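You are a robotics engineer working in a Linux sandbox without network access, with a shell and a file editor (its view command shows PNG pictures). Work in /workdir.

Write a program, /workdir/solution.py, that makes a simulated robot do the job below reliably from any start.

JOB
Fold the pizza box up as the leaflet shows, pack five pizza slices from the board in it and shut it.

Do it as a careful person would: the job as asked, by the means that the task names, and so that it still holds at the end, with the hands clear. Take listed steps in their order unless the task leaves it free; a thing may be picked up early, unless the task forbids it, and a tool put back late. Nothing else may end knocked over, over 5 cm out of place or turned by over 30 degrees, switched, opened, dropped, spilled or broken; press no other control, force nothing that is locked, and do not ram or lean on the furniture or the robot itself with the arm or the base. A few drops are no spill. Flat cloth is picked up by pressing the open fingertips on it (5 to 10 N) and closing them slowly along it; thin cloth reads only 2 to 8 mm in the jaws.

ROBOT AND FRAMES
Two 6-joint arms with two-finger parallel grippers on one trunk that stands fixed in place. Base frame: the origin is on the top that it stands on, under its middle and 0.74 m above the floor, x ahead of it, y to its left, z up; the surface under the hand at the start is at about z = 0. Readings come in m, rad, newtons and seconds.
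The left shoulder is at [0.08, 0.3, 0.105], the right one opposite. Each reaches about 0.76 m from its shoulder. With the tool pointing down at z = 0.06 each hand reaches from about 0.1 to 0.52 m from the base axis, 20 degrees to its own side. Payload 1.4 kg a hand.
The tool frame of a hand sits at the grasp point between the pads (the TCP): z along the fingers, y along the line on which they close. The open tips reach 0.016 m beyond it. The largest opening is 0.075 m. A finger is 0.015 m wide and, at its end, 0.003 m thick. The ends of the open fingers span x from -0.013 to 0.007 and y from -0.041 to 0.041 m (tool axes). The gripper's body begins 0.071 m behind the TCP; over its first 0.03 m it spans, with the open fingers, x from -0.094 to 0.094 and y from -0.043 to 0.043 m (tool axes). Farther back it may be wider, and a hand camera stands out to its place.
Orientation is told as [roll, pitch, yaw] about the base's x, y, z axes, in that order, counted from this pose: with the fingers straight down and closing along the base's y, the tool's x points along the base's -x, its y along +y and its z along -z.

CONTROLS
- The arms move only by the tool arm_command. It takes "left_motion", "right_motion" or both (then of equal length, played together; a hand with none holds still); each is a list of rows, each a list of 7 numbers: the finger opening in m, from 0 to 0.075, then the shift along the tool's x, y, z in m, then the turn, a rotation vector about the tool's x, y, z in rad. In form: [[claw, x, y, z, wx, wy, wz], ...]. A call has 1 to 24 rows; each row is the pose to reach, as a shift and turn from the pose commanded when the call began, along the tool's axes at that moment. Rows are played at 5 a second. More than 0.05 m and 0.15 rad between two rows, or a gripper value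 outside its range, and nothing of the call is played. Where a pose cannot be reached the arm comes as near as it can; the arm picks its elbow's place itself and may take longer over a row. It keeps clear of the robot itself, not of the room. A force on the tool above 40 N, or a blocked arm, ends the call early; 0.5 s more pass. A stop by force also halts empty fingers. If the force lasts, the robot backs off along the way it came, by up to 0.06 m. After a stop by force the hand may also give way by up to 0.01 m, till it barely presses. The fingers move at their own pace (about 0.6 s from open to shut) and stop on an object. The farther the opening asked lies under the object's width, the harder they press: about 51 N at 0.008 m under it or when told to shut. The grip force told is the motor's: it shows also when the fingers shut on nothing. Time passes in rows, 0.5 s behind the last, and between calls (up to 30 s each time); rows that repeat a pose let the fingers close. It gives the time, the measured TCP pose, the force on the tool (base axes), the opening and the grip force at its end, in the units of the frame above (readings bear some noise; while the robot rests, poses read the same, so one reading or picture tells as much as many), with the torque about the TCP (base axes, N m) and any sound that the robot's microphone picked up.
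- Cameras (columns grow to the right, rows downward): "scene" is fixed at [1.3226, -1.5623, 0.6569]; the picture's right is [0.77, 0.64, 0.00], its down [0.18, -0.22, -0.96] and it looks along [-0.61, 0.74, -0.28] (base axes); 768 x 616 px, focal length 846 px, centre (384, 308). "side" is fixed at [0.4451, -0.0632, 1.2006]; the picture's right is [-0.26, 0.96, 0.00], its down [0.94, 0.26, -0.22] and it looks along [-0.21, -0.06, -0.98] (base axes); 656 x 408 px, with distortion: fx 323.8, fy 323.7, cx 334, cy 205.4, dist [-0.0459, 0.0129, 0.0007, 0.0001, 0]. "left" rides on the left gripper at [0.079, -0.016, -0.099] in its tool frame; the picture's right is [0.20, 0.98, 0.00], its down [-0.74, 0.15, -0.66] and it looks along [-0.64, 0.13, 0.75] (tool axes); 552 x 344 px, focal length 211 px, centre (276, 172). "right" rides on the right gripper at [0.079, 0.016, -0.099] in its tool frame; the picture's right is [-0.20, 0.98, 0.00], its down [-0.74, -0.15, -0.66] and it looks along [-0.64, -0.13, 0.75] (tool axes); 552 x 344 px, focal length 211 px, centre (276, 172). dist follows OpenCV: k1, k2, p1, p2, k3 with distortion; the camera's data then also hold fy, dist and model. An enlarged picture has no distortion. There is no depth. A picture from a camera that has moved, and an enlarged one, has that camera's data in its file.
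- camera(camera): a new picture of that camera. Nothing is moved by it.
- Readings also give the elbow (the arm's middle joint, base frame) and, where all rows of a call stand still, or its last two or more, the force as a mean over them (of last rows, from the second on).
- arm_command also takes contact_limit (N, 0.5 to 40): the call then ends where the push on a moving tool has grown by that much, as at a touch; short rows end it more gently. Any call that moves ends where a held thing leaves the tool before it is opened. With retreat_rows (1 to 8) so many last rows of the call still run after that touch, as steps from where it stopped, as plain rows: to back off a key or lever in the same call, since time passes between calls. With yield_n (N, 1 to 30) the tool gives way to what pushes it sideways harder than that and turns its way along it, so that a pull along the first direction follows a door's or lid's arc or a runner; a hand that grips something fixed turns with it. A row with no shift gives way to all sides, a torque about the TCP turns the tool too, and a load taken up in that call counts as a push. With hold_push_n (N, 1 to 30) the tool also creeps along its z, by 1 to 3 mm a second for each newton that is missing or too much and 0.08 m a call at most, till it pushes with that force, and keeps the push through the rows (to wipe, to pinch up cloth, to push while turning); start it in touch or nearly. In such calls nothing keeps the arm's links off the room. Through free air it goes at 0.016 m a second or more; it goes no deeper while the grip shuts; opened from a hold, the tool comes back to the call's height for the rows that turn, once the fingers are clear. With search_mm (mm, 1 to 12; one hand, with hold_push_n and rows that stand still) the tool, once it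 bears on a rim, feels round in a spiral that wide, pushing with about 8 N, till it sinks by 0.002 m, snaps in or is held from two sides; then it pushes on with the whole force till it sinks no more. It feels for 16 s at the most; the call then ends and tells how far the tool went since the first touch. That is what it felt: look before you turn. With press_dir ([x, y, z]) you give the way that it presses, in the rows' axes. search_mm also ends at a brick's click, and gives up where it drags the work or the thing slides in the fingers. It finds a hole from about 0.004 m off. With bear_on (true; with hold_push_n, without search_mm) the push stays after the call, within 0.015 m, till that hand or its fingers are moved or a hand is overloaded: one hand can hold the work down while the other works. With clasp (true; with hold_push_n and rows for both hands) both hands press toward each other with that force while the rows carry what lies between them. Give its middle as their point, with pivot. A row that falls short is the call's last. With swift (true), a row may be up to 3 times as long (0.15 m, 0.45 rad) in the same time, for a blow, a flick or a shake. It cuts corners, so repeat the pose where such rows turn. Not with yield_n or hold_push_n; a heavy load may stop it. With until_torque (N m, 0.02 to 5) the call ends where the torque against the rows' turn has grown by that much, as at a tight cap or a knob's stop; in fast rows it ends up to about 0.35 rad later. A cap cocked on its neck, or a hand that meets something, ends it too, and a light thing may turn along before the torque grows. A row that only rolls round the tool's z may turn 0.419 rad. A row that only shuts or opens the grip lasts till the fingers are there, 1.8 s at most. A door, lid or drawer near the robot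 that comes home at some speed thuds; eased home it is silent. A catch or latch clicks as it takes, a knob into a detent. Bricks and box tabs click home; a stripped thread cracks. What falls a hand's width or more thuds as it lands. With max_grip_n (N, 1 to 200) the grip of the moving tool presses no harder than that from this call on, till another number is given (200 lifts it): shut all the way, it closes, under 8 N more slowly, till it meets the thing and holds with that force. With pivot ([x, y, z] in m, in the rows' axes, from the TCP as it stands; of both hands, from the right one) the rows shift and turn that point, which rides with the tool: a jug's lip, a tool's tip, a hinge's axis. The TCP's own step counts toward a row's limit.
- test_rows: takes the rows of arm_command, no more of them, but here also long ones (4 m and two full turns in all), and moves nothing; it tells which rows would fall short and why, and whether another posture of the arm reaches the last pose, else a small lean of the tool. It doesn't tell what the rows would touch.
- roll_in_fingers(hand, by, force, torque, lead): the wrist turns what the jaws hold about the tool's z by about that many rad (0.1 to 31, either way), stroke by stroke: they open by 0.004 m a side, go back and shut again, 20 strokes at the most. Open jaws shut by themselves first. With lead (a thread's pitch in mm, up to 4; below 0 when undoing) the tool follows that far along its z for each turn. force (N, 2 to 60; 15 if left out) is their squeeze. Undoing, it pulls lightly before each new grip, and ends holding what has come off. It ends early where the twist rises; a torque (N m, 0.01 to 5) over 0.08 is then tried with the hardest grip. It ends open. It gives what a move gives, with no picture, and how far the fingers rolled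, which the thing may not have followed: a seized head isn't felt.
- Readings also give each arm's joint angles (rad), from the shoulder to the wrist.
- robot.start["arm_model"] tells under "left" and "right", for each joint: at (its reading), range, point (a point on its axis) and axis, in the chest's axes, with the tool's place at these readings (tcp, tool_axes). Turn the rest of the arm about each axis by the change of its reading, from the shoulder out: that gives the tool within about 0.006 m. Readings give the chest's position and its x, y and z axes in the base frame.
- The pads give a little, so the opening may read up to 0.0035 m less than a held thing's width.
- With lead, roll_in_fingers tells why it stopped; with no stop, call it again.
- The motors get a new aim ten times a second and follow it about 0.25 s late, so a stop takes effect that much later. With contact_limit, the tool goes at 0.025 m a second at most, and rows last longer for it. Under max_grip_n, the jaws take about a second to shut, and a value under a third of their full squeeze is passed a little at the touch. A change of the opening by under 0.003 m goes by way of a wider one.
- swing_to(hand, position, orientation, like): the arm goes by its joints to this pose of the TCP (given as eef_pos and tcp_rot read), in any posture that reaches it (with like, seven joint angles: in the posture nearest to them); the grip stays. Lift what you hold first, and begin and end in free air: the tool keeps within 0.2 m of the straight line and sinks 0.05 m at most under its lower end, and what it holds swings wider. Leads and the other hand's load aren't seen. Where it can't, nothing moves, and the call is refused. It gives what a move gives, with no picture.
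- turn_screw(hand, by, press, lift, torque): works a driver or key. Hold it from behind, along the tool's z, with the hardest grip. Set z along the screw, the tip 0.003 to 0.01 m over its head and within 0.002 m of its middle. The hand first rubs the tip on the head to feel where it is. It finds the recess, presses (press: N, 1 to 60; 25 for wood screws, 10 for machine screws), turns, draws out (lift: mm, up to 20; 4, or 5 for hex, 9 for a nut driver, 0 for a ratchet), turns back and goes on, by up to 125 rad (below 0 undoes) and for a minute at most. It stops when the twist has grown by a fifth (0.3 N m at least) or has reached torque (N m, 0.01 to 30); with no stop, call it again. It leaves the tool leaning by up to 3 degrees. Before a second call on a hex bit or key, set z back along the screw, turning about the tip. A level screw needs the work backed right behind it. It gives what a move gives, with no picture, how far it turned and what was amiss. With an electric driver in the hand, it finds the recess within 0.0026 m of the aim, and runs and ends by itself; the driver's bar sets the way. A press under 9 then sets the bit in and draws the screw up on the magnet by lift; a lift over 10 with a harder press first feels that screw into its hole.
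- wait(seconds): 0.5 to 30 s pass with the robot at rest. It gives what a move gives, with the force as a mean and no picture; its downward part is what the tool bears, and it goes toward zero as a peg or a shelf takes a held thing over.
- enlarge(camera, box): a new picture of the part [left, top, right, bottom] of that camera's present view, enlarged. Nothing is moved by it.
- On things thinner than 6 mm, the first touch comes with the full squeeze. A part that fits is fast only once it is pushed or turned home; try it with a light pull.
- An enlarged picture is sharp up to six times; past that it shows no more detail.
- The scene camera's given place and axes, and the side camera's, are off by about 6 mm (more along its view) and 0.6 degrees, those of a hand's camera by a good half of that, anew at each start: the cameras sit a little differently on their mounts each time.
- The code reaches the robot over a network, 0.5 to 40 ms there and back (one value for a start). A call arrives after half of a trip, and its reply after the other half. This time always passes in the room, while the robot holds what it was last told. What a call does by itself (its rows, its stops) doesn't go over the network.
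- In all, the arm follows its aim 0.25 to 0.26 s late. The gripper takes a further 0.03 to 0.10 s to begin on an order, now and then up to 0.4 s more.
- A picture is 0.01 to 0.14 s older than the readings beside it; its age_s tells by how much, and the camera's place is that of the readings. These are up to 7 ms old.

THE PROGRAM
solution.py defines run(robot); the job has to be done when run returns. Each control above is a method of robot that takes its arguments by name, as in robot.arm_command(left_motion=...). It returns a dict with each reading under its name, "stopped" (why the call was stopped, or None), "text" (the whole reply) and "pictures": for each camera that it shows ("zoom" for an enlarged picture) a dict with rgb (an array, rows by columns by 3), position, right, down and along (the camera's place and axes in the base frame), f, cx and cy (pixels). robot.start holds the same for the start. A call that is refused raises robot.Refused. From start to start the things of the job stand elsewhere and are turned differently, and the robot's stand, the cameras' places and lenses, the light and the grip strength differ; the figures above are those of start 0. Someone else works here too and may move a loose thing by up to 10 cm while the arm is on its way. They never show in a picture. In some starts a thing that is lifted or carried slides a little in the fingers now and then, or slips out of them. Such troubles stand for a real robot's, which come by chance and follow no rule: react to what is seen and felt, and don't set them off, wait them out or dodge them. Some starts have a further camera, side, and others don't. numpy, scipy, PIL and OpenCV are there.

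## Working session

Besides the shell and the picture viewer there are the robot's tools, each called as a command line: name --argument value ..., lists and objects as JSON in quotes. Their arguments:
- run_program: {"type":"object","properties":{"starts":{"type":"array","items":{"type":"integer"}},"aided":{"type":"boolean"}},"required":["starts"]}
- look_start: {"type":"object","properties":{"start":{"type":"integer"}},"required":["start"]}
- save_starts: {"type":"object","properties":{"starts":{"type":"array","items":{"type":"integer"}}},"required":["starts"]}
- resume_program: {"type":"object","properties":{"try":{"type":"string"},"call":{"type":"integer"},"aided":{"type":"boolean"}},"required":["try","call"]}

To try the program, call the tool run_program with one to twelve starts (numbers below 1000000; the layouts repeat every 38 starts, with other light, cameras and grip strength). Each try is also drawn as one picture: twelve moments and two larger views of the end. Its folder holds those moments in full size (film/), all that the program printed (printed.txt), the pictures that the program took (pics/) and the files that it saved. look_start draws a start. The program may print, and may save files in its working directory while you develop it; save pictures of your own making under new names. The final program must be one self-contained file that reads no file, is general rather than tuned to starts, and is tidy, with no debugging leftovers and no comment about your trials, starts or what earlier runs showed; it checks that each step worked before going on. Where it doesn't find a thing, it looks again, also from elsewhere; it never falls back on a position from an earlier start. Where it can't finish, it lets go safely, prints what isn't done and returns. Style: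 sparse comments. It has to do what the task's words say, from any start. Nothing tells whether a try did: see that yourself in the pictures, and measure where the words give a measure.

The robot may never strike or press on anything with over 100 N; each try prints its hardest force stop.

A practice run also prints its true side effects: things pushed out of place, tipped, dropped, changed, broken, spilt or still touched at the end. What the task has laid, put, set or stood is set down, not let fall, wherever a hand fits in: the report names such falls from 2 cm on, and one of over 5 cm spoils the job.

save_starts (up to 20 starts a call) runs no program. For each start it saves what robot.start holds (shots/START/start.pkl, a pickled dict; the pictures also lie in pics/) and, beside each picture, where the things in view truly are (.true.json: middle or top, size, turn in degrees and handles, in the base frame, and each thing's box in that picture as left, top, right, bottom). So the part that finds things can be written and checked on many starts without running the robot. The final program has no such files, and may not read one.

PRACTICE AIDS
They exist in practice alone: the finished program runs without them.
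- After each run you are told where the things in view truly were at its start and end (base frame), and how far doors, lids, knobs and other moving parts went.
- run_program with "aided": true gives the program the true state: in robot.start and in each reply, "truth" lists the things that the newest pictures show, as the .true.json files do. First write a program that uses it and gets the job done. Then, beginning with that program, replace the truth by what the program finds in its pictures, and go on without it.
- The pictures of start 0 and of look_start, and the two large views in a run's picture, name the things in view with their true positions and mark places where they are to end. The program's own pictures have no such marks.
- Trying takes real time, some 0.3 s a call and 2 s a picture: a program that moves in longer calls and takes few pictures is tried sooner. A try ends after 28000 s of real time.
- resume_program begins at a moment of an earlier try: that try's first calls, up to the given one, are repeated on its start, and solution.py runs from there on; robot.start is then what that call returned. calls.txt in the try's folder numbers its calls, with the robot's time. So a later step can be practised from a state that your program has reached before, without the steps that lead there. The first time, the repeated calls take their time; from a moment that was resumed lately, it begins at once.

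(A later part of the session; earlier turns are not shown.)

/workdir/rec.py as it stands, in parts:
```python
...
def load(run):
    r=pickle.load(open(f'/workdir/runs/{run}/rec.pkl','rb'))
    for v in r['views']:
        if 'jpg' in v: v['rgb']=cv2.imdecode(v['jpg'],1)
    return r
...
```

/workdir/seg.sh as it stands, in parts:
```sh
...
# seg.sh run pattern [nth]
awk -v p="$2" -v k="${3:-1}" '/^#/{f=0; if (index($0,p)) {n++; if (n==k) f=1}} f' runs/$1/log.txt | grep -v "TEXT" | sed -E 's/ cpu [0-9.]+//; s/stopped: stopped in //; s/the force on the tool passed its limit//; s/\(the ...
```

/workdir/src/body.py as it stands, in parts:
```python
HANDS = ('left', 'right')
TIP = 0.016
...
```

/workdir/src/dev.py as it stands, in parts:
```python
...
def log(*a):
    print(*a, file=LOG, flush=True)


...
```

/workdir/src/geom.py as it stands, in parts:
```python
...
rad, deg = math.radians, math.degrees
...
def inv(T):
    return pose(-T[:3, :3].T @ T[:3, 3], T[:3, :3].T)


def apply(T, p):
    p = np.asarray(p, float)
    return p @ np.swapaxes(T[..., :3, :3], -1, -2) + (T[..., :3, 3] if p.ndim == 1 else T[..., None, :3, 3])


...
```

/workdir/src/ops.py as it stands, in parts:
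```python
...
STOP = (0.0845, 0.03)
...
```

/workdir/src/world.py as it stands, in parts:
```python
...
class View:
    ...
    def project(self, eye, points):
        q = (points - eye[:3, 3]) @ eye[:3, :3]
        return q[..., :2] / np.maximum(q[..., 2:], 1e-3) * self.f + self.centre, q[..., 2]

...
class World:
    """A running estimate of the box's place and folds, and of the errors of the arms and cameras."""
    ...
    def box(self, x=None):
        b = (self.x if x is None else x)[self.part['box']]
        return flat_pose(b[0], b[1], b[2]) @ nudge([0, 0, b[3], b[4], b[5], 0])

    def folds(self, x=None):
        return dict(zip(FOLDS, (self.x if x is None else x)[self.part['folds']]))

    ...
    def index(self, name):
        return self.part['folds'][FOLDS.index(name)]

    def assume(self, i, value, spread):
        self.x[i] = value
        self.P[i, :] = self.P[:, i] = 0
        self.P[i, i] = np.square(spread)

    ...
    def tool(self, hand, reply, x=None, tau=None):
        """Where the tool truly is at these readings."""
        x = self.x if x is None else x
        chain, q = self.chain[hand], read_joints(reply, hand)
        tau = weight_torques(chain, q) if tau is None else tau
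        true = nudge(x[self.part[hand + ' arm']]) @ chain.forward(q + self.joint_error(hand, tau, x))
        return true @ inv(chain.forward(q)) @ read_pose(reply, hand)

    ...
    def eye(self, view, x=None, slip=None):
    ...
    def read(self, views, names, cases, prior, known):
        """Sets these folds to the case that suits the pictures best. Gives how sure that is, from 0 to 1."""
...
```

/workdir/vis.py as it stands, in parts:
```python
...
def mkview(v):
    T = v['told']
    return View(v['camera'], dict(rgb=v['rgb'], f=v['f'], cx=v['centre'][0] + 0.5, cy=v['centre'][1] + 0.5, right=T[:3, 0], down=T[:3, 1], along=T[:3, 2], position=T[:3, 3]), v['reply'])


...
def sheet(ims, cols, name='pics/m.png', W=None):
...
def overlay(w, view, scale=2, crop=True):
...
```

```bash
cd /workdir && cat vis.py && cat src/world.py
```

```text
"""Offline harness for the vision code."""
import sys, time, pickle, rec
for _f in 'geom kin card body world space rig ops site plan jobs sight packer dbg'.split():
    exec(compile(open(f'/workdir/src/{_f}.py').read(), f'src/{_f}.py', 'exec'))
np.set_printoptions(suppress=True, precision=1, linewidth=200)


def mkview(v):
    T = v['told']
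    return View(v['camera'], dict(rgb=v['rgb'], f=v['f'], cx=v['centre'][0] + 0.5, cy=v['centre'][1] + 0.5, right=T[:3, 0], down=T[:3, 1], along=T[:3, 2], position=T[:3, 3]), v['reply'])


def tbox(truth):
    b = truth['box']
    return flat_pose(b['centre'][0], b['centre'][1], rad(b['yaw'] - 90))


def sheet(ims, cols, name='pics/m.png', W=None):
    W = W or 1500 // cols
    ims = [cv2.resize(im, (W, int(W * im.shape[0] / im.shape[1])), interpolation=cv2.INTER_AREA) for im in ims]
    H = max(im.shape[0] for im in ims)
    ims = [np.pad(im, ((0, H - im.shape[0]), (0, 0), (0, 0))) for im in ims]
    while len(ims) % cols:
        ims.append(ims[0] * 0)
    cv2.imwrite('/workdir/' + name, np.vstack([np.hstack(ims[i:i + cols]) for i in range(0, len(ims), cols)])[..., ::-1])


def survey_views(R):
    return [View(c, p, R['start']) for c, p in R['start']['pictures'].items()] + [mkview(v) for v in R['views'] if v['job'] == ('survey', '')][:10]


def looks(R):
    """Groups of views taken together after a job: (job, [records])."""
    V, out = R['views'], []
    for i, v in enumerate(V[:-1]):
        if v['camera'] in HANDS and V[i + 1]['camera'] == 'scene' and V[i + 1]['call'] == v['call'] + 1 and v['job'][0] not in ('survey', 'calibrate'):
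            g = [v, V[i + 1]]
            if i + 2 < len(V) and V[i + 2]['camera'] == 'side' and V[i + 2]['call'] == v['call'] + 2:
                g.append(V[i + 2])
            out.append((v['job'], g))
    return out


def overlay(w, view, scale=2, crop=True):
    m = w.marks(view)
    im = cv2.resize(view.rgb, None, fx=scale, fy=scale, interpolation=cv2.INTER_LINEAR)
    if not len(m['uv']):
        return im
    s, blind = w.evidence(view, m, 2)
    for p, c, f, b in zip(m['uv'], m['cut'], s.max(1), blind.any(1)):
        if not b:
            cv2.circle(im, (int((p[0] + 0.5) * scale * 4), int((p[1] + 0.5) * scale * 4)), 7, ((0, 200, 0) if c else (0, 120, 255)) if f > 0.2 else ((255, 0, 0) if c else (255, 0, 255)), -1, shift=2)
    if crop:
        uv = m['uv'][view.within(m['uv'])]
        if len(uv):
            lo, hi = np.maximum(0, uv.min(0) - 25), np.minimum(view.size, uv.max(0) + 25)
            c, h = (lo + hi) / 2, max((hi - lo)[0] / 2, (hi - lo)[1] / 1.4)
            lo, hi = (np.maximum(0, c - (h, 0.7 * h)) * scale).astype(int), ((c + (h, 0.7 * h)) * scale).astype(int)
            im = im[lo[1]:hi[1], lo[0]:hi[0]]
    return np.ascontiguousarray(im)


def nudge(x):
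    return pose(x[:3], turn(x[3:6], 1.0))


def read_pose(reply, hand):
    return pose(reply[hand + '_eef_pos'], Rotation.from_euler('xyz', reply[hand + '_tcp_rot']).as_matrix() @ DOWN)


def read_joints(reply, hand):
    return np.array(reply[hand + '_joint angles'])[[0, 1, 3, 4, 5, 6]]


def weight_torques(chain, q):
    F = chain.frames(q)
    p = [apply(T, a) for T, a in zip(F, chain.point)]
    tool = F[-1] @ chain.home
    loads = [(1, 1.3, (p[1] + p[2]) / 2), (2, 0.9, (p[2] + p[3]) / 2), (3, 0.45, p[4]),
             (4, 0.4, apply(tool, (-0.044, 0, -0.16))), (5, 0.6, apply(tool, (-0.035, 0, -0.085)))]
    tau = np.zeros(6)
    for j in range(1, 6):
        arm = sum(m * (c - p[j]) for link, m, c in loads if link >= j)
        a = F[j][:3, :3] @ chain.axis[j]
        tau[j] = 9.81 * (arm[0] * a[1] - arm[1] * a[0])
    return tau


class View:
    """One picture, with the robot's readings at that time."""

    def __init__(self, camera, picture, reply):
        self.camera, self.reply = camera, reply
        self.rgb = picture['rgb']
        self.f, self.centre = picture['f'], vec(picture['cx'], picture['cy']) - 0.5
        if 'dist' in picture:
            K = np.array([[self.f, 0, self.centre[0]], [0, picture.get('fy', self.f), self.centre[1]], [0, 0, 1]])
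            K2 = K.copy()
            K2[1, 1] = self.f
            self.rgb = cv2.undistort(self.rgb, K, np.array(picture['dist'], float), None, K2)
        u, _, vt = np.linalg.svd(np.column_stack([picture['right'], picture['down'], picture['along']]))
        self.told = pose(picture['position'], u @ vt)
        self.log = np.log(self.rgb.astype(np.float32) + 12)
        self.gray, self.warm = self.log.mean(2), self.log[..., 0] - self.log[..., 2]
        self.size = vec(*self.gray.shape[::-1])
        self.slip = np.zeros(6)
        self.hidden = None

    def gradient(self):
        return np.dstack(np.gradient(cv2.GaussianBlur(self.gray, (0, 0), 0.8))[::-1])

    def project(self, eye, points):
        q = (points - eye[:3, 3]) @ eye[:3, :3]
        return q[..., :2] / np.maximum(q[..., 2:], 1e-3) * self.f + self.centre, q[..., 2]

    def within(self, uv, margin=0):
        return ((uv > margin) & (uv < self.size - 1 - margin)).all(-1)

    def sample(self, image, uv, outside=np.nan):
        uv = np.clip(uv, -1e4, 1e4).astype(np.float32)
        return np.concatenate([cv2.remap(image, part, None, cv2.INTER_LINEAR, borderValue=(outside,) * 4)
                               for part in np.array_split(uv, 1 + len(uv) // 30000)])


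class World:
    """A running estimate of the box's place and folds, and of the errors of the arms and cameras."""

    ARM = [0.005] * 3 + [0.015] * 3 + [0.015] * 3 + [0.05] * 3 + [0.002, 0.003, 0.006, 0.004] + [0.004] * 2
    LENS = [0.003] * 3 + [0.005] * 3
    FIXED = [0.01] * 3 + [0.012] * 3
    SLIP = vec(0.0005, 0.0005, 0.0005, 0.002, 0.002, 0.002)

    def __init__(self, start):
        self.chain = {h: Chain(start, h) for h in HANDS}
        parts = {'box': [0.0] * 6, 'folds': [0.0] * len(FOLDS), 'scene': self.FIXED, 'side': self.FIXED}
        for h in HANDS:
            parts[h + ' arm'], parts[h] = self.ARM, self.LENS
        ends = np.cumsum([len(p) for p in parts.values()])
        self.part = {k: np.arange(e - len(p), e) for (k, p), e in zip(parts.items(), ends)}
        self.x = np.zeros(ends[-1])
        self.P = np.diag(np.concatenate(list(parts.values())) ** 2)

    def box(self, x=None):
        b = (self.x if x is None else x)[self.part['box']]
        return flat_pose(b[0], b[1], b[2]) @ nudge([0, 0, b[3], b[4], b[5], 0])

    def folds(self, x=None):
        return dict(zip(FOLDS, (self.x if x is None else x)[self.part['folds']]))

    def fold(self, name):
        return self.x[self.index(name)]

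    def index(self, name):
        return self.part['folds'][FOLDS.index(name)]

    def assume(self, i, value, spread):
        self.x[i] = value
        self.P[i, :] = self.P[:, i] = 0
        self.P[i, i] = np.square(spread)

    def state(self, views=()):
        return self.x.copy(), self.P.copy(), [(view, view.slip) for view in views]

    def restore(self, state):
        self.x, self.P = state[0].copy(), state[1].copy()
        for view, slip in state[2]:
            view.slip = slip

    def put_box(self, T, shift=0.01, twist=0.03):
        self.assume(self.part['box'], [T[0, 3], T[1, 3], yaw_of(T), 0, 0, 0], [shift, shift, twist, 0, 0, 0])

    def loosen(self, shift, twist):
        i = self.part['box'][:3]
        self.P[i, i] += np.square([shift, shift, twist])

    def joint_error(self, hand, tau, x):
        e = x[self.part[hand + ' arm']]
        d = e[6:12].copy()
        d[1:5] += e[12:16] * (tau[1:5] - (6, 3.5, 0, 0))
        d[3:5] += e[16:18] * np.tanh(tau[3:5] / 0.05)
        return d

    def tool(self, hand, reply, x=None, tau=None):
        """Where the tool truly is at these readings."""
        x = self.x if x is None else x
        chain, q = self.chain[hand], read_joints(reply, hand)
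        tau = weight_torques(chain, q) if tau is None else tau
        true = nudge(x[self.part[hand + ' arm']]) @ chain.forward(q + self.joint_error(hand, tau, x))
        return true @ inv(chain.forward(q)) @ read_pose(reply, hand)

    def felt(self, hand, reply, spot, height, spread):
        """Takes in that this spot of the tool bears on something of known height."""
        z = apply(self.tool(hand, reply), spot)[2]
        J = np.zeros(len(self.x))
        for i in self.part[hand + ' arm']:
            x = self.x.copy()
            x[i] += 1e-5
            J[i] = (apply(self.tool(hand, reply, x), spot)[2] - z) / 1e-5
        gain = self.P @ J / (J @ self.P @ J + spread ** 2)
        self.x = self.x + gain * (height - z)
        self.P = self.P - np.outer(gain, J @ self.P)

    def motor_joints(self, hand, Ts):
        """The joint readings at which the tool truly is at these poses."""
        chain = self.chain[hand]
        q = chain.joints(inv(nudge(self.x[self.part[hand + ' arm']])) @ np.asarray(Ts))[0]
        return np.array([a - self.joint_error(hand, weight_torques(chain, a), self.x) for a in q])

    def reach(self, hand, Ts):
        """The posture at each of these true poses, and the room that the arm has there."""
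        error = self.joint_error(hand, vec(0, 6, 3.5, 0, 0, 0), self.x)
        q, room = self.chain[hand].joints(Ts, error)
        return q + error, room

    def eye(self, view, x=None, slip=None):
        x = self.x if x is None else x
        slip = view.slip if slip is None else slip
        error = nudge(x[self.part[view.camera]])
        if view.camera not in HANDS:
            return view.told @ error @ nudge(slip * 0.2)
        mount = inv(read_pose(view.reply, view.camera)) @ view.told
        return self.tool(view.camera, view.reply, x) @ nudge(slip) @ mount @ error

    def robot_mask(self, view):
        if view.hidden is None:
            view.hidden = self.draw_robot(view)
        return view.hidden

    def draw_robot(self, view):
        eye = self.eye(view)
        hulls = [capsule_hull(*c) for c in POST]
        for h in HANDS:
            tool = self.tool(h, view.reply)
            pieces = finger_pieces(view.reply[h + '_width']) + [RAIL]
            capsules = arm_capsules(self.chain[h], read_joints(view.reply, h))
            if h == view.camera:
                capsules = capsules[:3]
            else:
                pieces += [MOTOR, MOUNT]
            hulls += [apply(tool, p) for p in pieces] + [capsule_hull(*c) for c in capsules]
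        mask = np.zeros(view.gray.shape, np.uint8)
        for points in hulls:
            depth = (points - eye[:3, 3]) @ eye[:3, 2] - 0.02
            front, behind = np.nonzero(depth > 0)[0], np.nonzero(depth <= 0)[0]
            if not len(front):
                continue
            cuts = [points[i] + (points[j] - points[i]) * depth[i] / (depth[i] - depth[j]) for i in front for j in behind]
            uv = view.project(eye, np.array(list(points[front]) + cuts))[0]
            cv2.fillConvexPoly(mask, cv2.convexHull(np.clip(uv, -2e4, 2e4).astype(np.int32)), 1)
        return cv2.dilate(mask, np.ones((7, 7), np.uint8)).astype(np.float32)

    def frames(self, x=None, angles=None):
        folds = self.folds(x) if angles is None else dict(zip(FOLDS, angles.T))
        return self.box(x) @ np.stack(np.broadcast_arrays(*panel_frames(folds).values()), -3)

    def marks(self, view, known=NAMES, angles=None, shown=None):
        """The edge points that this view should show of the known panels, for each case of fold angles."""
        angles = self.x[self.part['folds']][None] if angles is None else angles
        eye, frames = self.eye(view), self.frames(angles=angles)
        local = np.einsum('cpji,cpj->cpi', frames[..., :3, :3], eye[:3, 3] - frames[..., :3, 3])
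        solid = np.isin(NAMES, known) & ~np.isin(NAMES, enclosed(self.folds()))
        shown = solid[MARK_PANEL] & solid[MARK_FOLD + 1] & (True if shown is None else shown)
        case, index = np.nonzero(np.tile(shown, (len(angles), 1)))
        panel, fold = MARK_PANEL[index], MARK_FOLD[index]
        upper, angle, cut = local[case, panel, 2] > THICK / 2, angles[case, fold], fold < 0
        ridge, valley = (~cut & upper & (panel == fold + 1) & bent for bent in (angle < 0.2, (angle > 0.6) & (angle < 2)))
        inset = valley * THICK / 2 * np.tan(np.minimum(angle, 2) / 2)
        place = np.column_stack([MARK_XY[index] - MARK_NORMAL[index] * inset[:, None], upper * THICK])
        ray = local[case, panel] - place
        ray /= np.linalg.norm(ray, axis=1, keepdims=True)
        T = frames[case, panel]
        points = np.einsum('nij,nj->ni', T[:, :3, :3], place) + T[:, :3, 3]
        uv, depth = view.project(eye, points)
        facing = (ray[:, :2] * MARK_NORMAL[index]).sum(1)
        keep = (cut | ridge | valley | (~upper & (angle > 0.9))) & (depth > 0.03) & view.within(uv, -20)
        keep &= (np.abs(ray[:, 2]) > 0.1) | (cut & (facing > 0.3))
        for i in np.nonzero(solid)[0]:
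            k = np.nonzero(keep & (panel != i))[0]
            p = np.einsum('nji,nj->ni', frames[case[k], i, :3, :3], points[k] - frames[case[k], i, :3, 3])
            a, b = p[:, 2] - THICK / 2, local[case[k], i, 2] - THICK / 2
            through = np.nonzero(a * b < 0)[0]
            s = (a[through] / (a - b)[through])[:, None]
            keep[k[through[inside(PANELS[NAMES[i]]['outline'], p[through, :2] * (1 - s) + local[case[k[through]], i, :2] * s)]]] = False
        index, points, uv, T = index[keep], points[keep], uv[keep], T[keep]
        out = np.einsum('nij,nj->ni', T[:, :3, :2], MARK_NORMAL[index])
        along = view.project(eye, points + 0.001 * np.cross(T[:, :3, 2], out))[0] - uv
        scale = np.linalg.norm(along, axis=1) + 1e-9
        normal = along[:, ::-1] * (1, -1) / scale[:, None]
        width = ((view.project(eye, points + 0.001 * out)[0] - uv) * normal).sum(1)
        band = facing[keep] * THICK * view.f / depth[keep]
        far = view.project(eye, points + T[:, :3, 2] * (THICK - 2 * place[keep, 2:]))[0] - uv
        normal *= np.sign(np.where(band > 0.5, (far * normal).sum(1), width))[:, None]
        return dict(case=case[keep], index=index, place=place[keep], uv=uv, normal=normal, width=np.abs(width),
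                    weight=np.minimum(1, scale), ridge=ridge[keep], cut=cut[keep], band=band)

    def evidence(self, view, m, reach):
        """How much each place across each mark looks like that edge, in half pixels; and where it can't be seen."""
        pad = 24
        steps = np.arange(-2 * reach - pad, 2 * reach + pad + 1) / 2
        line = m['uv'][:, None] + m['normal'][:, None] * steps[:, None]
        along = m['normal'][:, None, ::-1] * (1, -1)
        profile = np.mean([view.sample(view.gray, line + k * along) for k in (-2, 0, 2)], 0)
        blind = ndimage.maximum_filter1d(np.isnan(profile) | (view.sample(self.robot_mask(view), line, 1) > 0), 7)
        profile = np.nan_to_num(profile, nan=4.0)
        slope = 2 * ndimage.gaussian_filter1d(profile, 1.5, order=1)
        rising = np.where(m['cut'] & (m['band'] > 1), 0.0, np.where(m['cut'], 0.6, 0.8))[:, None]
        strength = np.maximum(np.tanh(-slope / 0.09), rising * np.tanh(slope / 0.09)) ** 2
        peak = np.abs(slope)
        for sigma, rows in ((2.5, m['width'] < 0.9), (4.5, (m['width'] >= 0.9) & (m['width'] < 1.6)), (7.0, m['width'] >= 1.6)):
            rows = rows & m['ridge']
            dip = ndimage.gaussian_filter1d(profile[rows] - profile[rows].mean(1, keepdims=True), sigma, order=2) * sigma ** 2
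            even = np.abs(ndimage.gaussian_filter1d(profile[rows], sigma, order=1) * sigma) < 0.04
            strength[rows] = 0.5 * np.tanh(np.maximum(dip, 0) / 0.02) ** 2 * (dip < 0.07) * even
            peak[rows] = dip
        strength *= np.clip(0.3 + 10 * self.tan(view, m, line), 0.2, 1) ** (m['cut'] & (m['band'] > 1))[:, None]
        strength *= (peak >= np.roll(peak, 1, 1)) & (peak > np.roll(peak, -1, 1)) & ~blind
        return strength[:, pad:-pad], blind[:, pad:-pad]

    @staticmethod
    def tan(view, m, line):
        """How much warmer than its surroundings the strip is where each mark's cut face would show."""
        near, face, far = (view.sample(view.warm, line + (m['normal'] * d[:, None])[:, None])
                           for d in (0 * m['band'] - 2.5, m['band'] / 2, m['band'] + 2.5))
        return np.nan_to_num(face - (near + far) / 2)

    def odds(self, view, m, reach=1, fresh=1.0):
        """The log odds that each mark has an edge within so many pixels; zero where it can't be seen."""
        if not len(m['uv']):
            return np.zeros(0)
        steps = np.arange(-reach, reach + 1)
        line = m['uv'][:, None] + m['normal'][:, None] * steps[:, None]
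        g, n = view.sample(view.gradient, line), m['normal'][:, None]
        across, along = (g * n).sum(2), g[..., 0] * n[..., 1] - g[..., 1] * n[..., 0]
        edge = np.clip(1.7 * np.log(np.maximum(-across, 0.7 * across) / (np.abs(along) + 0.02) + 1e-3) - 1.1, -2, 2 * fresh)
        face = np.clip(40 * (self.tan(view, m, line) - 0.04), -1.5, 2)
        odds = np.where((m['cut'] & (m['band'] > 0.8))[:, None], 0.5 * edge + face, edge) - 0.5 * (steps / reach) ** 2 - 0.1 * reach
        seen = view.sample(self.robot_mask(view), line, 1).max(1) == 0
        return np.nan_to_num(odds.max(1)) * seen * m['weight'] * ~m['ridge']

    scores = {}

    def merit(self, view, known=NAMES):
        """Above zero if the view bears the estimate out."""
        m = self.marks(view, known)
        odds = self.odds(view, m)
        return (odds - 0.2 * np.abs(odds)).sum() - 8

    def agreement(self, views, known=NAMES):
        """For each panel, the summed log odds of its edges."""
        return sum(np.bincount(MARK_PANEL[m['index']], self.odds(view, m), len(NAMES)) for view in views for m in [self.marks(view, known)])

    def read(self, views, names, cases, prior, known):
        """Sets these folds to the case that suits the pictures best. Gives how sure that is, from 0 to 1."""
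        angles = np.tile(self.x[self.part['folds']], (len(cases), 1))
        angles[:, [FOLDS.index(name) for name in names]] = cases
        moving = np.isin(MARK_PANEL, [NAMES.index(name) for name in branch(*names)]) & (MARK_FOLD != FOLDS.index(names[0]))
        thin = 1 if len(names) == 1 else 3
        score, panel = np.zeros(len(cases)), PANELS[names[0]]
        middle = panel['point'] + np.abs(panel['axis']) * np.r_[panel['outline'].mean(0), 0]
        hinge = apply(self.frames()[NAMES.index(panel['parent'])], [middle, middle + 0.01 * panel['axis']])
        for view in views:
            m = self.marks(view, known, angles, moving & (np.arange(len(moving)) % thin == 0))
            (a, b), depth = view.project(self.eye(view), hinge)
            apart = np.abs((m['uv'] - a) @ unit((b - a)[::-1] * (1, -1))) / (0.003 * view.f / max(0.05, depth[0]) + thin)
            score += np.bincount(m['case'], self.odds(view, m, thin, np.clip(apart[:, None] - 0.7, 0, 1)), len(cases))
        belief = 0.35 * score + prior
        best = np.argmax(belief)
        belief = np.exp(belief - belief[best])
        near = np.abs(np.cumsum(cases - cases[best], 1)).max(1) < 0.1 * thin ** 0.5
        self.assume([self.index(name) for name in names], cases[best], 0.025 * thin)
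        self.last = score[best]
        return belief[near].sum() / belief.sum() * np.clip(score[best] / 15, 0, 1)

    def slopes(self, view, m):
        """How far each mark moves across its edge per unit of each unknown, and of the view's own slip."""
        def pixels(frames, eye):
            T = frames[MARK_PANEL[m['index']]]
            points = np.einsum('nij,nj->ni', T[:, :3, :3], m['place']) + T[:, :3, 3]
            return (view.project(eye, points)[0] * m['normal']).sum(1)

        frames, eye = self.frames(), self.eye(view)
        now = pixels(frames, eye)
        J = np.zeros((len(now), len(self.x) + 6))
        shape = np.r_[self.part['box'], self.part['folds']]
        for i in np.r_[shape, self.part[view.camera], self.part.get(view.camera + ' arm', [])].astype(int):
            if self.P[i, i] > 0:
                x = self.x.copy()
                x[i] += 1e-5
                J[:, i] = ((pixels(self.frames(x), eye) if i in shape else pixels(frames, self.eye(view, x))) - now) / 1e-5
        for i, d in enumerate(np.eye(6)):
            J[:, len(self.x) + i] = (pixels(frames, self.eye(view, slip=view.slip + 1e-5 * d)) - now) / 1e-5
        return J

    def fit(self, views, known=NAMES):
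        """Moves the estimate to where the pictures show the card's edges. Gives the share of them found."""
        n, x0 = len(self.x), self.x.copy()
        value, basis = np.linalg.eigh(self.P)
        root = linalg.block_diag((basis * np.sqrt(np.maximum(value, 0)))[:, value > 1e-14], *[np.diag(self.SLIP)] * len(views))
        z = np.zeros(root.shape[1])
        rng = np.random.default_rng(0)
        for stage, (most, thin, least) in enumerate(((70, 3, 1.5), (12, 2, 0.5), (5, 1, 0.05))):
            shown = np.arange(len(MARK_XY)) % thin == 0
            sets = [(k, v, m) for k, v in enumerate(views) for m in [self.marks(v, known, shown=shown)] if len(m['index']) > 2]
            if not sets:
                self.x = x0
                return 0.0
            rows = []
            for k, v, m in sets:
                J = self.slopes(v, m)
                rows.append(J[:, :n] @ root[:n] + J[:, n:] @ root[n + 6 * k:n + 6 * k + 6])
            A = np.vstack(rows)
            spread = np.percentile(np.linalg.norm(A, axis=1), 90)
            reach = int(np.clip(3 * spread, 5, most))
            strength, blind = (np.vstack(a) for a in zip(*[self.evidence(v, m, reach) for _, v, m in sets]))
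            weight = thin * np.concatenate([m['weight'] for _, _, m in sets])
            power, vt = np.linalg.eigh(A.T @ A)
            vt = vt.T[power > least ** 2]
            tries = 1 if stage == 2 else int(np.clip(2 * reach, 8, 120))
            start = rng.normal(size=(tries, len(vt))) * min(0.9, reach / spread / 3)
            start[0] = 0
            step, H, found, at = self.climb(A @ vt.T, strength, weight, reach, vt @ z, start)
            z = z + vt.T @ step
            self.x = x0 + root[:n] @ z
            for k, v in enumerate(views):
                v.slip = root[n + 6 * k:n + 6 * k + 6] @ z
        weight = weight * ~blind[np.arange(len(at)), at] * np.concatenate([~m['ridge'] for _, _, m in sets])
        share = (weight * found).sum() / (weight.sum() + 5)
        if share < 0.3:
            self.x = x0
            for v in views:
                v.slip = np.zeros(6)
        else:
            gain = root[:n] @ vt.T
            self.P = self.P - gain @ (np.eye(len(H)) - np.linalg.inv(H)) @ gain.T
        return share

    @staticmethod
    def climb(A, strength, weight, reach, z, steps):
        places = np.arange(-2 * reach, 2 * reach + 1) / 2
        rows, pairs = np.arange(len(A)), (A[:, :, None] * A[:, None]).reshape(len(A), -1).astype(np.float32)
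        for blur in np.geomspace(max(1.2, reach / 5), 0.9 if reach < 8 else 1.5, 4):
            kernel = np.exp(-0.5 * (np.arange(-int(6 * blur), int(6 * blur) + 1) / 2 / blur) ** 2)
            mass, moment = (np.abs(cv2.filter2D(a, -1, kernel[None], borderType=0)) for a in (strength, strength * (places + reach)))
            moment -= reach * mass
            for _ in range(4):
                at = np.clip(np.round(2 * (steps @ A.T + reach)).astype(int), 0, len(places) - 1)
                a = mass[rows, at]
                pull = weight * a / (a + 0.15) * 0.25 / blur ** 2
                H = (pull.astype(np.float32) @ pairs).reshape(len(steps), len(z), len(z)) + np.eye(len(z))
                steps = np.linalg.solve(H, ((pull * moment[rows, at] / (a + 1e-9)) @ A - z)[..., None])[..., 0]
            score = 0.5 * (weight * np.minimum(a, 1)).sum(1) - 0.5 * ((z + steps) ** 2).sum(1)
            order = np.argsort(-score)[:max(3, len(steps) // 2)]
            steps = steps[order]
        best = order[0]
        return steps[0], H[best], np.minimum(a[best], 1), at[best]
```

```bash
cd /workdir && cat > t_x.py <<'E'
from vis import *
ims=[]
for run,calls in (('046_start2',(615,)),('046_start3',(673,))):
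    R=rec.load(run)
    w=World(R['start'])
    for v in R['views']:
        if v['call'] in calls and v['camera']=='scene':
            view=mkview(v); w.x,w.P=v['x'].copy(),v['P'].copy()
            print({k:round(deg(a)) for k,a in w.folds().items()})
            w.assume(w.index('back'),rad(90),0.1); w.assume(w.index('lid'),rad(18),0.1)
            im=overlay(w,view,1,False)
            for h in HANDS:
                T=w.tool(h,v['reply']); wd=v['reply'][h+'_width']
                P=apply(T,[(0,wd/2,TIP),(0,-wd/2,TIP),(0,wd/2,-0.05),(0,-wd/2,-0.05)])
                print(h,apply(inv(w.box()),P)*1000)
                for p in view.project(w.eye(view),P)[0]: cv2.circle(im,(int(p[0]),int(p[1])),4,(255,255,0),1)
            ims.append(im)
sheet(ims,2,W=768)
E
python3 t_x.py; cat src/body.py
```

```text
{'front': 90, 'rim': 88, 'inner': 91, 'back': 20, 'lid': -1, 'flap': 80, 'side+': 89, 'ear+': 90, 'heel+': 87, 'wing+': 92, 'side-': 89, 'ear-': 90, 'heel-': 90, 'wing-': 87}
left [[ 85.6  50.6  28. ]
 [ 85.6  50.6  28. ]
 [133.9  67.6  69.6]
 [133.9  67.6  69.6]]
right [[ 34.7 -58.8 162.1]
 [-34.2 -73.3 136.6]
 [  8.9 -33.5 217.3]
 [-59.9 -47.9 191.8]]
{'front': 89, 'rim': 85, 'inner': 94, 'back': 15, 'lid': 0, 'flap': 83, 'side+': 90, 'ear+': 90, 'heel+': 88, 'wing+': 96, 'side-': 90, 'ear-': 90, 'heel-': 89, 'wing-': 96}
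left [[ 82.2 -45.6  30.6]
 [ 82.2 -45.6  30.6]
 [130.9 -63.1  71.5]
 [130.9 -63.1  71.5]]
right [[ 25.3  37.9 157.5]
 [-44.8  24.6 135.1]
 [  2.4  62.8 214.2]
 [-67.7  49.5 191.7]]


HANDS = ('left', 'right')
TIP = 0.016
# Convex pieces of one finger, closed, on the tool's +y side, and of the gripper's body (tool axes).
FINGER = [np.array([(x, y, z) for x0, x1, t, z in piece for x in (x0, x1) for y in (0, t)]) / 1000 for piece in (
    [(-4, 6, 3, 16), (-27, 7, 8, -8)], [(-27, 7, 8, -8), (-52, 7, 17, -32)], [(-52, 7, 17, -32), (-92, 7, 24, -43), (-92, 7, 24, -56)])]


def block(lo, hi):
    return np.array([(x, y, z) for x in (lo[0], hi[0]) for y in (lo[1], hi[1]) for z in (lo[2], hi[2])], float)


RAIL, MOTOR, MOUNT = (block(*corners) for corners in GRIPPER[1:])
POST = [(vec(0, 0, 0.005), vec(0, 0, 0.07), 0.05), (vec(0, 0, 0.07), vec(-0.16, 0, 0.62), 0.025)]


def finger_pieces(opening):
    return [(p + (0, opening / 2, 0)) * (1, s, 1) for p in FINGER for s in (1, -1)]


def arm_capsules(chain, q):
    p = [apply(T, a) for T, a in zip(chain.frames(q), chain.point)]
    wrist = apply(chain.forward(q), chain.wrist)
    return [(p[0] * (1, 1, 0), p[0], 0.042), (p[0], p[1], 0.052), (p[1], p[2], 0.04), (p[2], p[2] + 0.3 * (p[3] - p[2]), 0.078),
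            (p[2], p[3], 0.055), (p[3], wrist, 0.045), (wrist, wrist + 1.6 * (p[4] - wrist), 0.042)]


def capsule_hull(a, b, r):
    ball = np.vstack([np.eye(3), -np.eye(3), block(-np.ones(3), np.ones(3)) / 3 ** 0.5]) * r * 1.15
    return np.vstack([a + ball, b + ball])
```

View /workdir/pics/m.png

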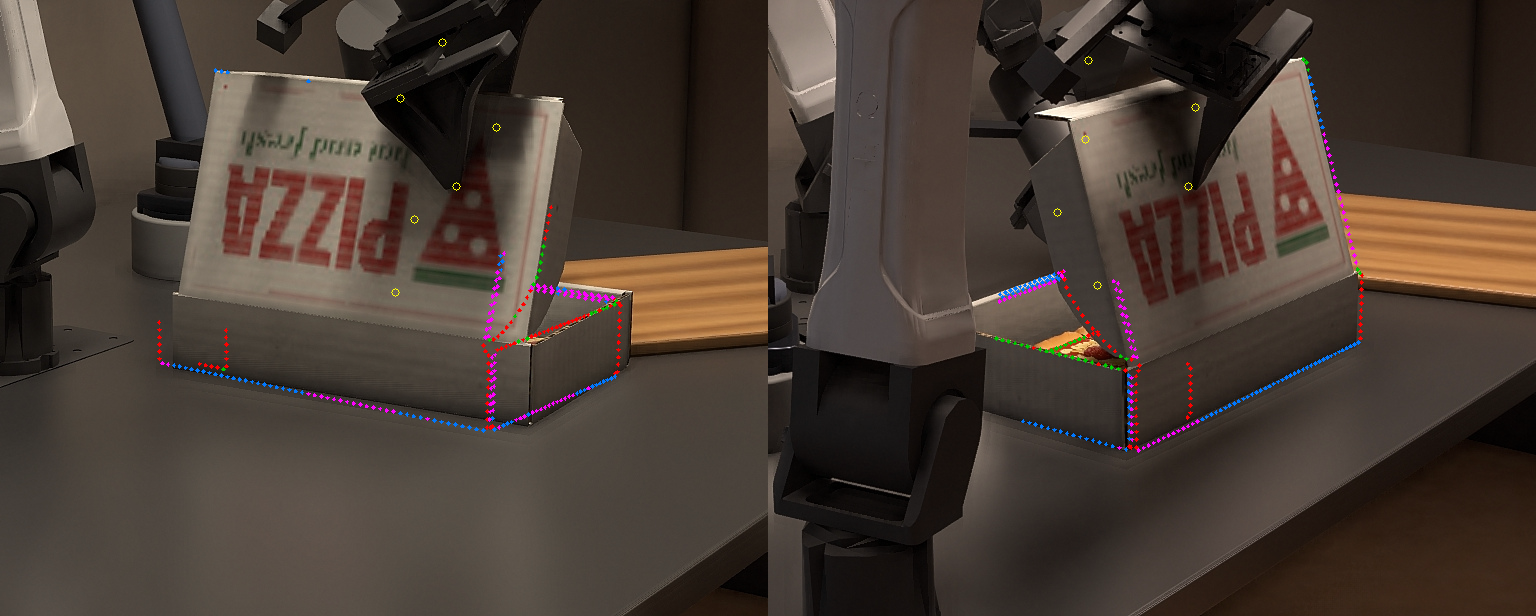

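```bash
cd /workdir && for s in 0 17 2 3 8; do echo "== $s"; awk -v p="# ('lock'" '/^#/{f=0; if (index($0,p)) {n++; if (n==1) f=1}} f' runs/046_start$s/log.txt | grep -v "^SNAG\|study" | sed -E 's/ cpu [0-9.]+//; s/stopped: stopped in //; s/the force on the tool passed its limit//; s/\(the readings.*//' | cut -c1-125 | head -24; done
```

```text
== 0
# ('lock', 'front') left cost 0.6 call 353 t=651
  hold r tip=-54,41,1 w=0 e=-0,0,-0 F=0,0,20 g=38 box=295,-161,2 -260 t0 
   check 1 moved 1,2,-0 err -2,2,0
  l tip=213,36,46 w=56 e=0,-0,-0 F=-1,-0,0 g=0 
  l tip=77,34,80 w=56 e=-5,-1,0 F=-2,6,0 g=0 ear+=94 ear-=93 front=84 inner=6 rim=48
  l tip=60,33,59 w=56 e=-3,-1,0 F=-1,2,7 g=0 ear+=108 ear-=108 front=92 inner=14 rim=62 side+=82
  l tip=60,32,43 w=56 e=-2,-1,0 F=-3,4,4 g=0 ear+=95 ear-=95 front=91 inner=19 rim=81 side+=88
  l tip=57,34,24 w=40 e=-1,-0,0 F=-2,5,8 g=1 ear+=90 ear-=91 inner=30 rim=98 side+=90
  l tip=64,35,17 w=27 e=-1,-0,0 F=1,1,7 g=4 inner=54
   row 6 (right hand):  at 40 N 
   TEXT stops so far: 1, the hardest at 40 N
   TEXT stopped in row 6 (right hand):  at 40 N 
   look 301,-187,94 err -10,17,1 -> ear+=90 ear-=61 front=46 inner=33 rim=81 side+=88 side-=91 WRONG ear-:61~90 front:46~90 i
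== 17
# ('lock', 'front') left cost 0.2 call 347 t=630
  hold r tip=-49,5,3 w=0 e=0,0,0 F=-0,-7,17 g=40 box=282,-159,2 -256 t0 ear-=74 side-=84
   check 1 moved 1,1,-0 err -3,-0,-0
  l tip=222,36,30 w=56 e=1,0,0 F=-0,0,1 g=0 
  l tip=82,33,80 w=56 e=-5,-1,0 F=-2,6,-2 g=0 box=282,-158,2 -256 t0 ear+=98 front=90 inner=6 rim=34
  l tip=66,32,60 w=56 e=-1,-1,0 F=-2,5,7 g=0 ear+=111 ear-=111 front=93 inner=17 rim=56 side+=80
  l tip=67,33,50 w=56 e=-1,-1,0 F=1,3,17 g=0 inner=31 rim=59 side+=84
  l tip=60,32,23 w=40 e=-1,-1,0 F=-1,5,6 g=1 ear+=92 ear-=92 front=91 inner=36 rim=95 side+=90
  l tip=60,32,23 w=40 e=-1,-1,0 F=-1,5,6 g=1 
   row 5 (left hand): the held thing left the tool; the commanded pose is now the measured one
   TEXT stopped in row 5 (left hand): the held thing left the tool; the commanded pose is now the measured one
  l tip=67,33,19 w=30 e=-1,-0,0 F=-1,1,0 g=3 ear+=90 ear-=90 inner=53
   row 5 (left hand):  at 40 N 
   TEXT heard: click, click
   TEXT stops so far: 2, the hardest at 40 N
   TEXT stopped in row 5 (left hand):  at 40 N 
   TEXT right hand out of reach, approached as far as the arm can: row 2 (row 2: the arm would meet the other arm; short by 0
   row 3 (left hand): the arm was blocked (arm near the other arm); the commanded pose is now the meas
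   TEXT stops so far: 3, the hardest at 40 N
   TEXT stopped in row 3 (left hand): the arm was blocked (arm near the other arm); the commanded pose is now the measured on
   look 285,-184,103 err -2,0,-0 -> ear+=93 ear-=85 front=93 inner=-1 rim=32 side+=89 side-=89 WRONG inner:-1~103 rim:32~76
== 2
# ('lock', 'front') left cost 0.8 call 291 t=574
  hold r tip=-33,43,2 w=0 e=0,0,0 F=-1,-7,18 g=39 box=279,-152,2 74 t0 ear-=73 front=28 side-=84
   check 1 moved 1,1,1 err 1,-2,1
  l tip=223,73,38 w=57 e=0,0,-1 F=-1,1,0 g=0 
  l tip=82,68,79 w=57 e=-4,1,-0 F=-1,7,-0 g=0 box=279,-151,2 74 t0 ear+=97 front=88 inner=6 rim=44
  l tip=67,69,60 w=56 e=-1,0,-0 F=1,6,10 g=0 ear+=111 front=93 inner=16 rim=60 side+=82
  l tip=68,69,50 w=56 e=-1,-0,-0 F=3,6,17 g=0 inner=32 side+=85
  l tip=62,69,24 w=40 e=-0,-0,-0 F=1,2,7 g=2 ear+=92 front=91 inner=47 rim=85 side+=89
  l tip=62,69,24 w=40 e=-0,-0,-0 F=1,2,7 g=2 
  l tip=70,70,17 w=27 e=-0,-0,-0 F=2,0,9 g=4 inner=58 rim=97
   TEXT heard: click, click
  l tip=77,74,14 w=8 e=0,1,1 F=-0,6,3 g=53 box=280,-149,2 76 t0 ear+=90 inner=99 rim=81
  l tip=77,74,14 w=8 e=0,1,1 F=-0,6,3 g=53 
  l tip=69,65,67 w=33 e=-1,-0,0 F=1,-0,-1 g=0 
   look 280,-151,76 err 0,-2,-0 -> ear+=66 ear-=61 front=67 inner=9 rim=81 side+=91 side-=90 WRONG ear+:66~90 ear-:61~90 fron
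== 3
# ('lock', 'front') left cost 0.0 call 302 t=536
  hold r tip=-37,-39,-2 w=0 e=-1,0,0 F=-2,-4,20 g=42 box=209,65,2 60 t0 
   check 1 moved 4,3,-0 err 0,-2,-0
  l tip=208,0,37 w=56 e=-0,0,0 F=0,0,1 g=0 
  l tip=84,-1,78 w=55 e=-3,2,0 F=0,3,-0 g=0 ear+=88 ear-=88 front=80 inner=7 rim=50
  l tip=62,-0,61 w=56 e=-2,2,0 F=0,0,7 g=0 ear+=108 ear-=108 front=93 inner=12 rim=59 side-=81
  l tip=62,-0,49 w=55 e=-2,1,0 F=1,0,10 g=0 ear+=103 ear-=103 front=91 inner=26 rim=66 side-=86
  l tip=56,0,25 w=40 e=-1,1,-0 F=1,2,7 g=1 ear+=93 ear-=93 inner=30 rim=97 side+=90 side-=90
   row 5 (left hand): the held thing left the tool; the commanded pose is now the measured one
   TEXT stopped in row 5 (left hand): the held thing left the tool; the commanded pose is now the measured one
  l tip=63,1,19 w=30 e=-1,1,0 F=0,-1,3 g=3 ear+=92 inner=50
   TEXT heard: click, click
  l tip=73,2,15 w=9 e=-1,0,1 F=2,3,12 g=56 box=211,66,2 61 t0 ear+=90 ear-=90 inner=93 rim=87
  l tip=73,2,15 w=9 e=-1,0,1 F=2,3,12 g=56 
  l tip=73,-5,68 w=34 e=-1,-1,1 F=1,-1,-0 g=0 front=89
   look 208,61,61 err -3,-5,0 -> ear+=90 ear-=90 front=90 inner=94 rim=84 side+=89 side-=89 
== 8
# ('lock', 'front') right cost 1.2 call 346 t=614
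  hold l tip=-44,-85,-0 w=0 e=0,-0,-0 F=-2,3,21 g=42 box=391,-238,2 -165 t0 ear+=75 side+=83
   check 1 moved 1,-1,-0 err -1,-1,0
  r tip=220,68,44 w=56 e=0,1,0 F=-0,0,1 g=0 
  r tip=84,70,79 w=56 e=1,-4,-0 F=-5,0,1 g=0 ear+=95 ear-=98 front=89 inner=5 rim=37 side+=77
  r tip=68,71,62 w=56 e=0,-1,0 F=-2,0,8 g=0 ear+=111 ear-=111 front=94 inner=14 rim=56 side+=80 side-=80
  r tip=67,71,50 w=56 e=0,-1,-0 F=-3,-4,20 g=0 box=391,-238,1 -165 t0 ear+=113 ear-=113 inner=33 side+=84 side-=84
   row 6 (right hand):  at 48 N 
   TEXT stops so far: 2, the hardest at 48 N
   TEXT stopped in row 6 (right hand):  at 48 N 
   look 410,-235,-158 err -1,0,0 -> ear+=81 ear-=81 front=51 rim=41 side-=82 
```

```bash
cd /workdir && cat > t_lk.py <<'E'
import re,glob
for d in sorted(glob.glob('runs/04[0-6]_*')+glob.glob('runs/03[6-9]_*')):
    try: L=open(d+'/log.txt').read().split('\n')
    except: continue
    st={};n=0;on=False;out=''
    for l in L:
        if l.startswith('#'):
            if on: break
            if "'lock'" in l:
                on=True; out=f"{d[5:]:12} ears {st.get('ear+')},{st.get('ear-')} sides {st.get('side+')},{st.get('side-')} f{st.get('front')} c{st.get('rim',0)+st.get('inner',0)} |"; mx=0; mn=99; F=[]; cl=0; stop=''; hold=''
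        if ' tip=' in l and not l.strip().startswith('fit'):
            for k,v in re.findall(r' ([a-z]{3,5}[+-]?)=(-?\d+)(?= |$)',l): st[k]=int(v)
            if on:
                if 'hold' in l: hold=re.search(r'tip=(\S+)',l)[1]
                else:
                    mx=max(mx,st.get('ear+',0),st.get('ear-',0)); mn=min(mn,st.get('side+',99),st.get('side-',99)); F.append(re.search(r'F=\S+,(-?\d+)',l)[1])
        if on and 'heard' in l: cl+=l.count('click')
        if on and l.startswith('SNAG'): stop+=' STOP'
    if on: print(out,'hold',hold,'ear',mx,'side',mn,'F',' '.join(F[2:8]),'clicks',cl,stop)
E
python3 t_lk.py
```

```text
036_start1   ears 76,72 sides 73,78 f0 c80 | hold -106,60,2 ear 76 side 73 F 0 2 0 2 -2 0 clicks 0 
036_start115 ears 76,65 sides 79,76 f1 c79 | hold -106,3,1 ear 76 side 76 F  clicks 0  STOP
036_start153 ears 76,75 sides 78,77 fNone c84 | hold -108,59,1 ear 76 side 77 F  clicks 0  STOP
036_start191 ears 76,74 sides 77,75 f1 c82 | hold -107,4,1 ear 78 side 75 F -0 0 1 1 0 -1 clicks 0 
036_start39  ears 76,63 sides 70,76 fNone c84 | hold -107,60,2 ear 76 side 70 F -0 2 1 -1 0 -1 clicks 0 
036_start77  ears 76,73 sides 71,74 f1 c79 | hold -107,4,1 ear 83 side 71 F -0 1 1 -1 0 -0 clicks 0 
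037_start1   ears 80,65 sides 74,67 f30 c27 | hold -41,-126,18 ear 74 side 74 F -1 1 0 0 1 -1 clicks 0 
037_start115 ears 65,65 sides 77,77 f4 c45 | hold -32,-120,37 ear 65 side 77 F -2 1 1 0 1 -0 clicks 0 
037_start39  ears 79,65 sides 75,68 f28 c25 | hold -27,-130,43 ear 75 side 75 F -1 0 2 0 -1 -1 clicks 0 
037_start77  ears 79,65 sides 75,68 f28 c25 | hold -40,-126,18 ear 76 side 75 F -2 1 1 0 0 -1 clicks 0 
038_start1   ears 76,80 sides 73,86 f35 c24 | hold -31,126,23 ear 110 side 76 F 8 8 8 1 10 0 clicks 2 
038_start115 ears 76,65 sides 72,65 f42 c29 | hold -32,127,23 ear 117 side 65 F 8 10 32 clicks 0  STOP
038_start39  ears 76,81 sides 72,88 f30 c25 | hold -16,127,22 ear 112 side 68 F 6 7 8 -1 7 4 clicks 2 
038_start77  ears 74,86 sides 69,77 f42 c26 | hold -17,128,23 ear 110 side 72 F 7 7 7 0 9 10 clicks 2 
040_start39  ears 82,2 sides 72,90 fNone c18 | hold -15,128,23 ear 82 side 88 F -0 1 -1 0 -1 -0 clicks 0 
040_start44  ears 1,None sides 90,7 fNone c50 | hold  ear 0 side 99 F  clicks 0  STOP
040_start49  ears 1,1 sides 73,62 f2 c40 | hold -31,127,23 ear 1 side 62 F 0 1 2 0 1 1 clicks 0 
040_start52  ears 80,-1 sides 62,80 fNone c29 | hold -32,-127,24 ear 80 side 62 F 0 1 1 2 0 -1 clicks 0 
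043_start0   ears 22,83 sides 78,90 f8 c37 | hold -29,124,26 ear 83 side 87 F 1 0 2 0 2 -1 clicks 0 
043_start1   ears 52,84 sides 60,89 f30 c31 | hold -32,-125,23 ear 116 side 60 F 9 6 8 2 16 8 clicks 2 
043_start11  ears 60,84 sides 62,89 f20 c26 | hold -30,123,24 ear 84 side 87 F 1 3 0 1 1 0 clicks 0 
043_start14  ears None,32 sides 26,64 f8 c32 | hold -33,-126,22 ear 32 side 26 F 1 2 1 1 -0 -0 clicks 0 
043_start15  ears 40,83 sides 36,89 f34 c23 | hold 1,-126,26 ear 134 side 23 F 8 11 2 2 6 26 clicks 0  STOP
043_start17  ears 1,85 sides 90,76 f0 c36 | hold -32,127,23 ear 95 side 76 F 1 1 1 2 5 -1 clicks 0 
043_start4   ears 1,3 sides 64,64 f2 c46 | hold -27,-126,27 ear 3 side 64 F 2 1 0 0 -0 -0 clicks 0 
043_start5   ears 85,93 sides 89,75 f32 c23 | hold -31,-127,23 ear 103 side 82 F 8 10 6 2 21 8 clicks 0 
044_start38  ears 80,85 sides 80,89 f35 c27 | hold -16,-126,23 ear 101 side 78 F 6 5 8 0 2 2 clicks 2 
044_start39  ears 76,78 sides 74,74 f30 c34 | hold 75,-1,29 ear 111 side 74 F 6 7 10 1 7 7 clicks 2 
044_start42  ears 76,82 sides 75,89 f28 c31 | hold -15,-125,23 ear 108 side 73 F 5 6 8 0 7 7 clicks 2 
044_start49  ears 91,76 sides 71,73 f32 c33 | hold -31,-126,24 ear 118 side 71 F 8 8 clicks 0  STOP
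044_start52  ears 75,76 sides 72,73 f30 c27 | hold -30,-127,24 ear 111 side 70 F 8 8 8 1 6 6 clicks 2 
044_start77  ears 71,82 sides 69,90 f33 c25 | hold -32,126,24 ear 105 side 83 F 6 6 6 1 clicks 0  STOP
044_start81  ears 85,76 sides 76,73 f31 c35 | hold -1,128,30 ear 112 side 73 F 6 7 9 2 11 11 clicks 2 
044_start87  ears 85,76 sides 76,73 f35 c26 | hold -32,-126,22 ear 106 side 76 F 8 8 8 8 2 2 clicks 2 
044_start90  ears 78,72 sides 76,74 f30 c26 | hold -29,127,26 ear 107 side 74 F 7 8 9 3 5 5 clicks 2 
045_start39  ears 74,80 sides 72,88 f28 c29 | hold -16,-125,24 ear 111 side 72 F 8 7 6 2 1 1 clicks 2 
045_start41  ears 73,72 sides 74,71 f30 c25 | hold 75,1,29 ear 111 side 71 F 8 6 9 2 10 10 clicks 2 
045_start43  ears 69,73 sides 64,72 f31 c24 | hold -31,-126,24 ear 120 side 64 F 10 10 clicks 0  STOP
045_start45  ears 74,79 sides 64,87 f28 c35 | hold -13,125,26 ear 121 side 64 F 8 8 clicks 0  STOP
045_start49  ears 84,73 sides 71,71 f36 c26 | hold -30,-127,26 ear 110 side 71 F 7 6 8 2 6 6 clicks 2 
045_start52  ears 72,73 sides 70,74 f28 c31 | hold -32,-127,23 ear 116 side 70 F 7 7 9 1 10 10 clicks 2 
045_start77  ears 74,71 sides 72,69 f27 c34 | hold -31,125,23 ear 120 side 69 F 6 6 7 -2 clicks 0  STOP
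045_start90  ears 72,73 sides 71,73 f32 c24 | hold -30,-127,24 ear 110 side 71 F 8 7 10 1 10 10 clicks 2 
046_start0   ears 73,73 sides 75,76 f32 c34 | hold -54,41,1 ear 108 side 75 F 7 4 8 7 clicks 0  STOP
046_start10  ears 74,85 sides 75,76 f36 c25 | hold -34,-38,1 ear 118 side 75 F 11 25 clicks 0  STOP
046_start12  ears 74,70 sides 76,82 f37 c26 | hold 1,126,30 ear 0 side 99 F  clicks 0 
046_start14  ears 74,74 sides 74,75 f40 c33 | hold -32,39,0 ear 113 side 74 F 7 19 clicks 0  STOP
046_start17  ears 72,72 sides 75,82 f36 c26 | hold -2,-124,28 ear 0 side 99 F  clicks 0 
046_start2   ears 73,72 sides 75,83 f33 c31 | hold -1,-123,28 ear 0 side 99 F  clicks 0 
046_start3   ears 73,74 sides 76,76 f31 c32 | hold -37,-39,-2 ear 108 side 76 F 7 10 7 3 12 12 clicks 2 
046_start8   ears 73,68 sides 76,73 f38 c25 | hold 1,125,29 ear 0 side 99 F  clicks 0 
```

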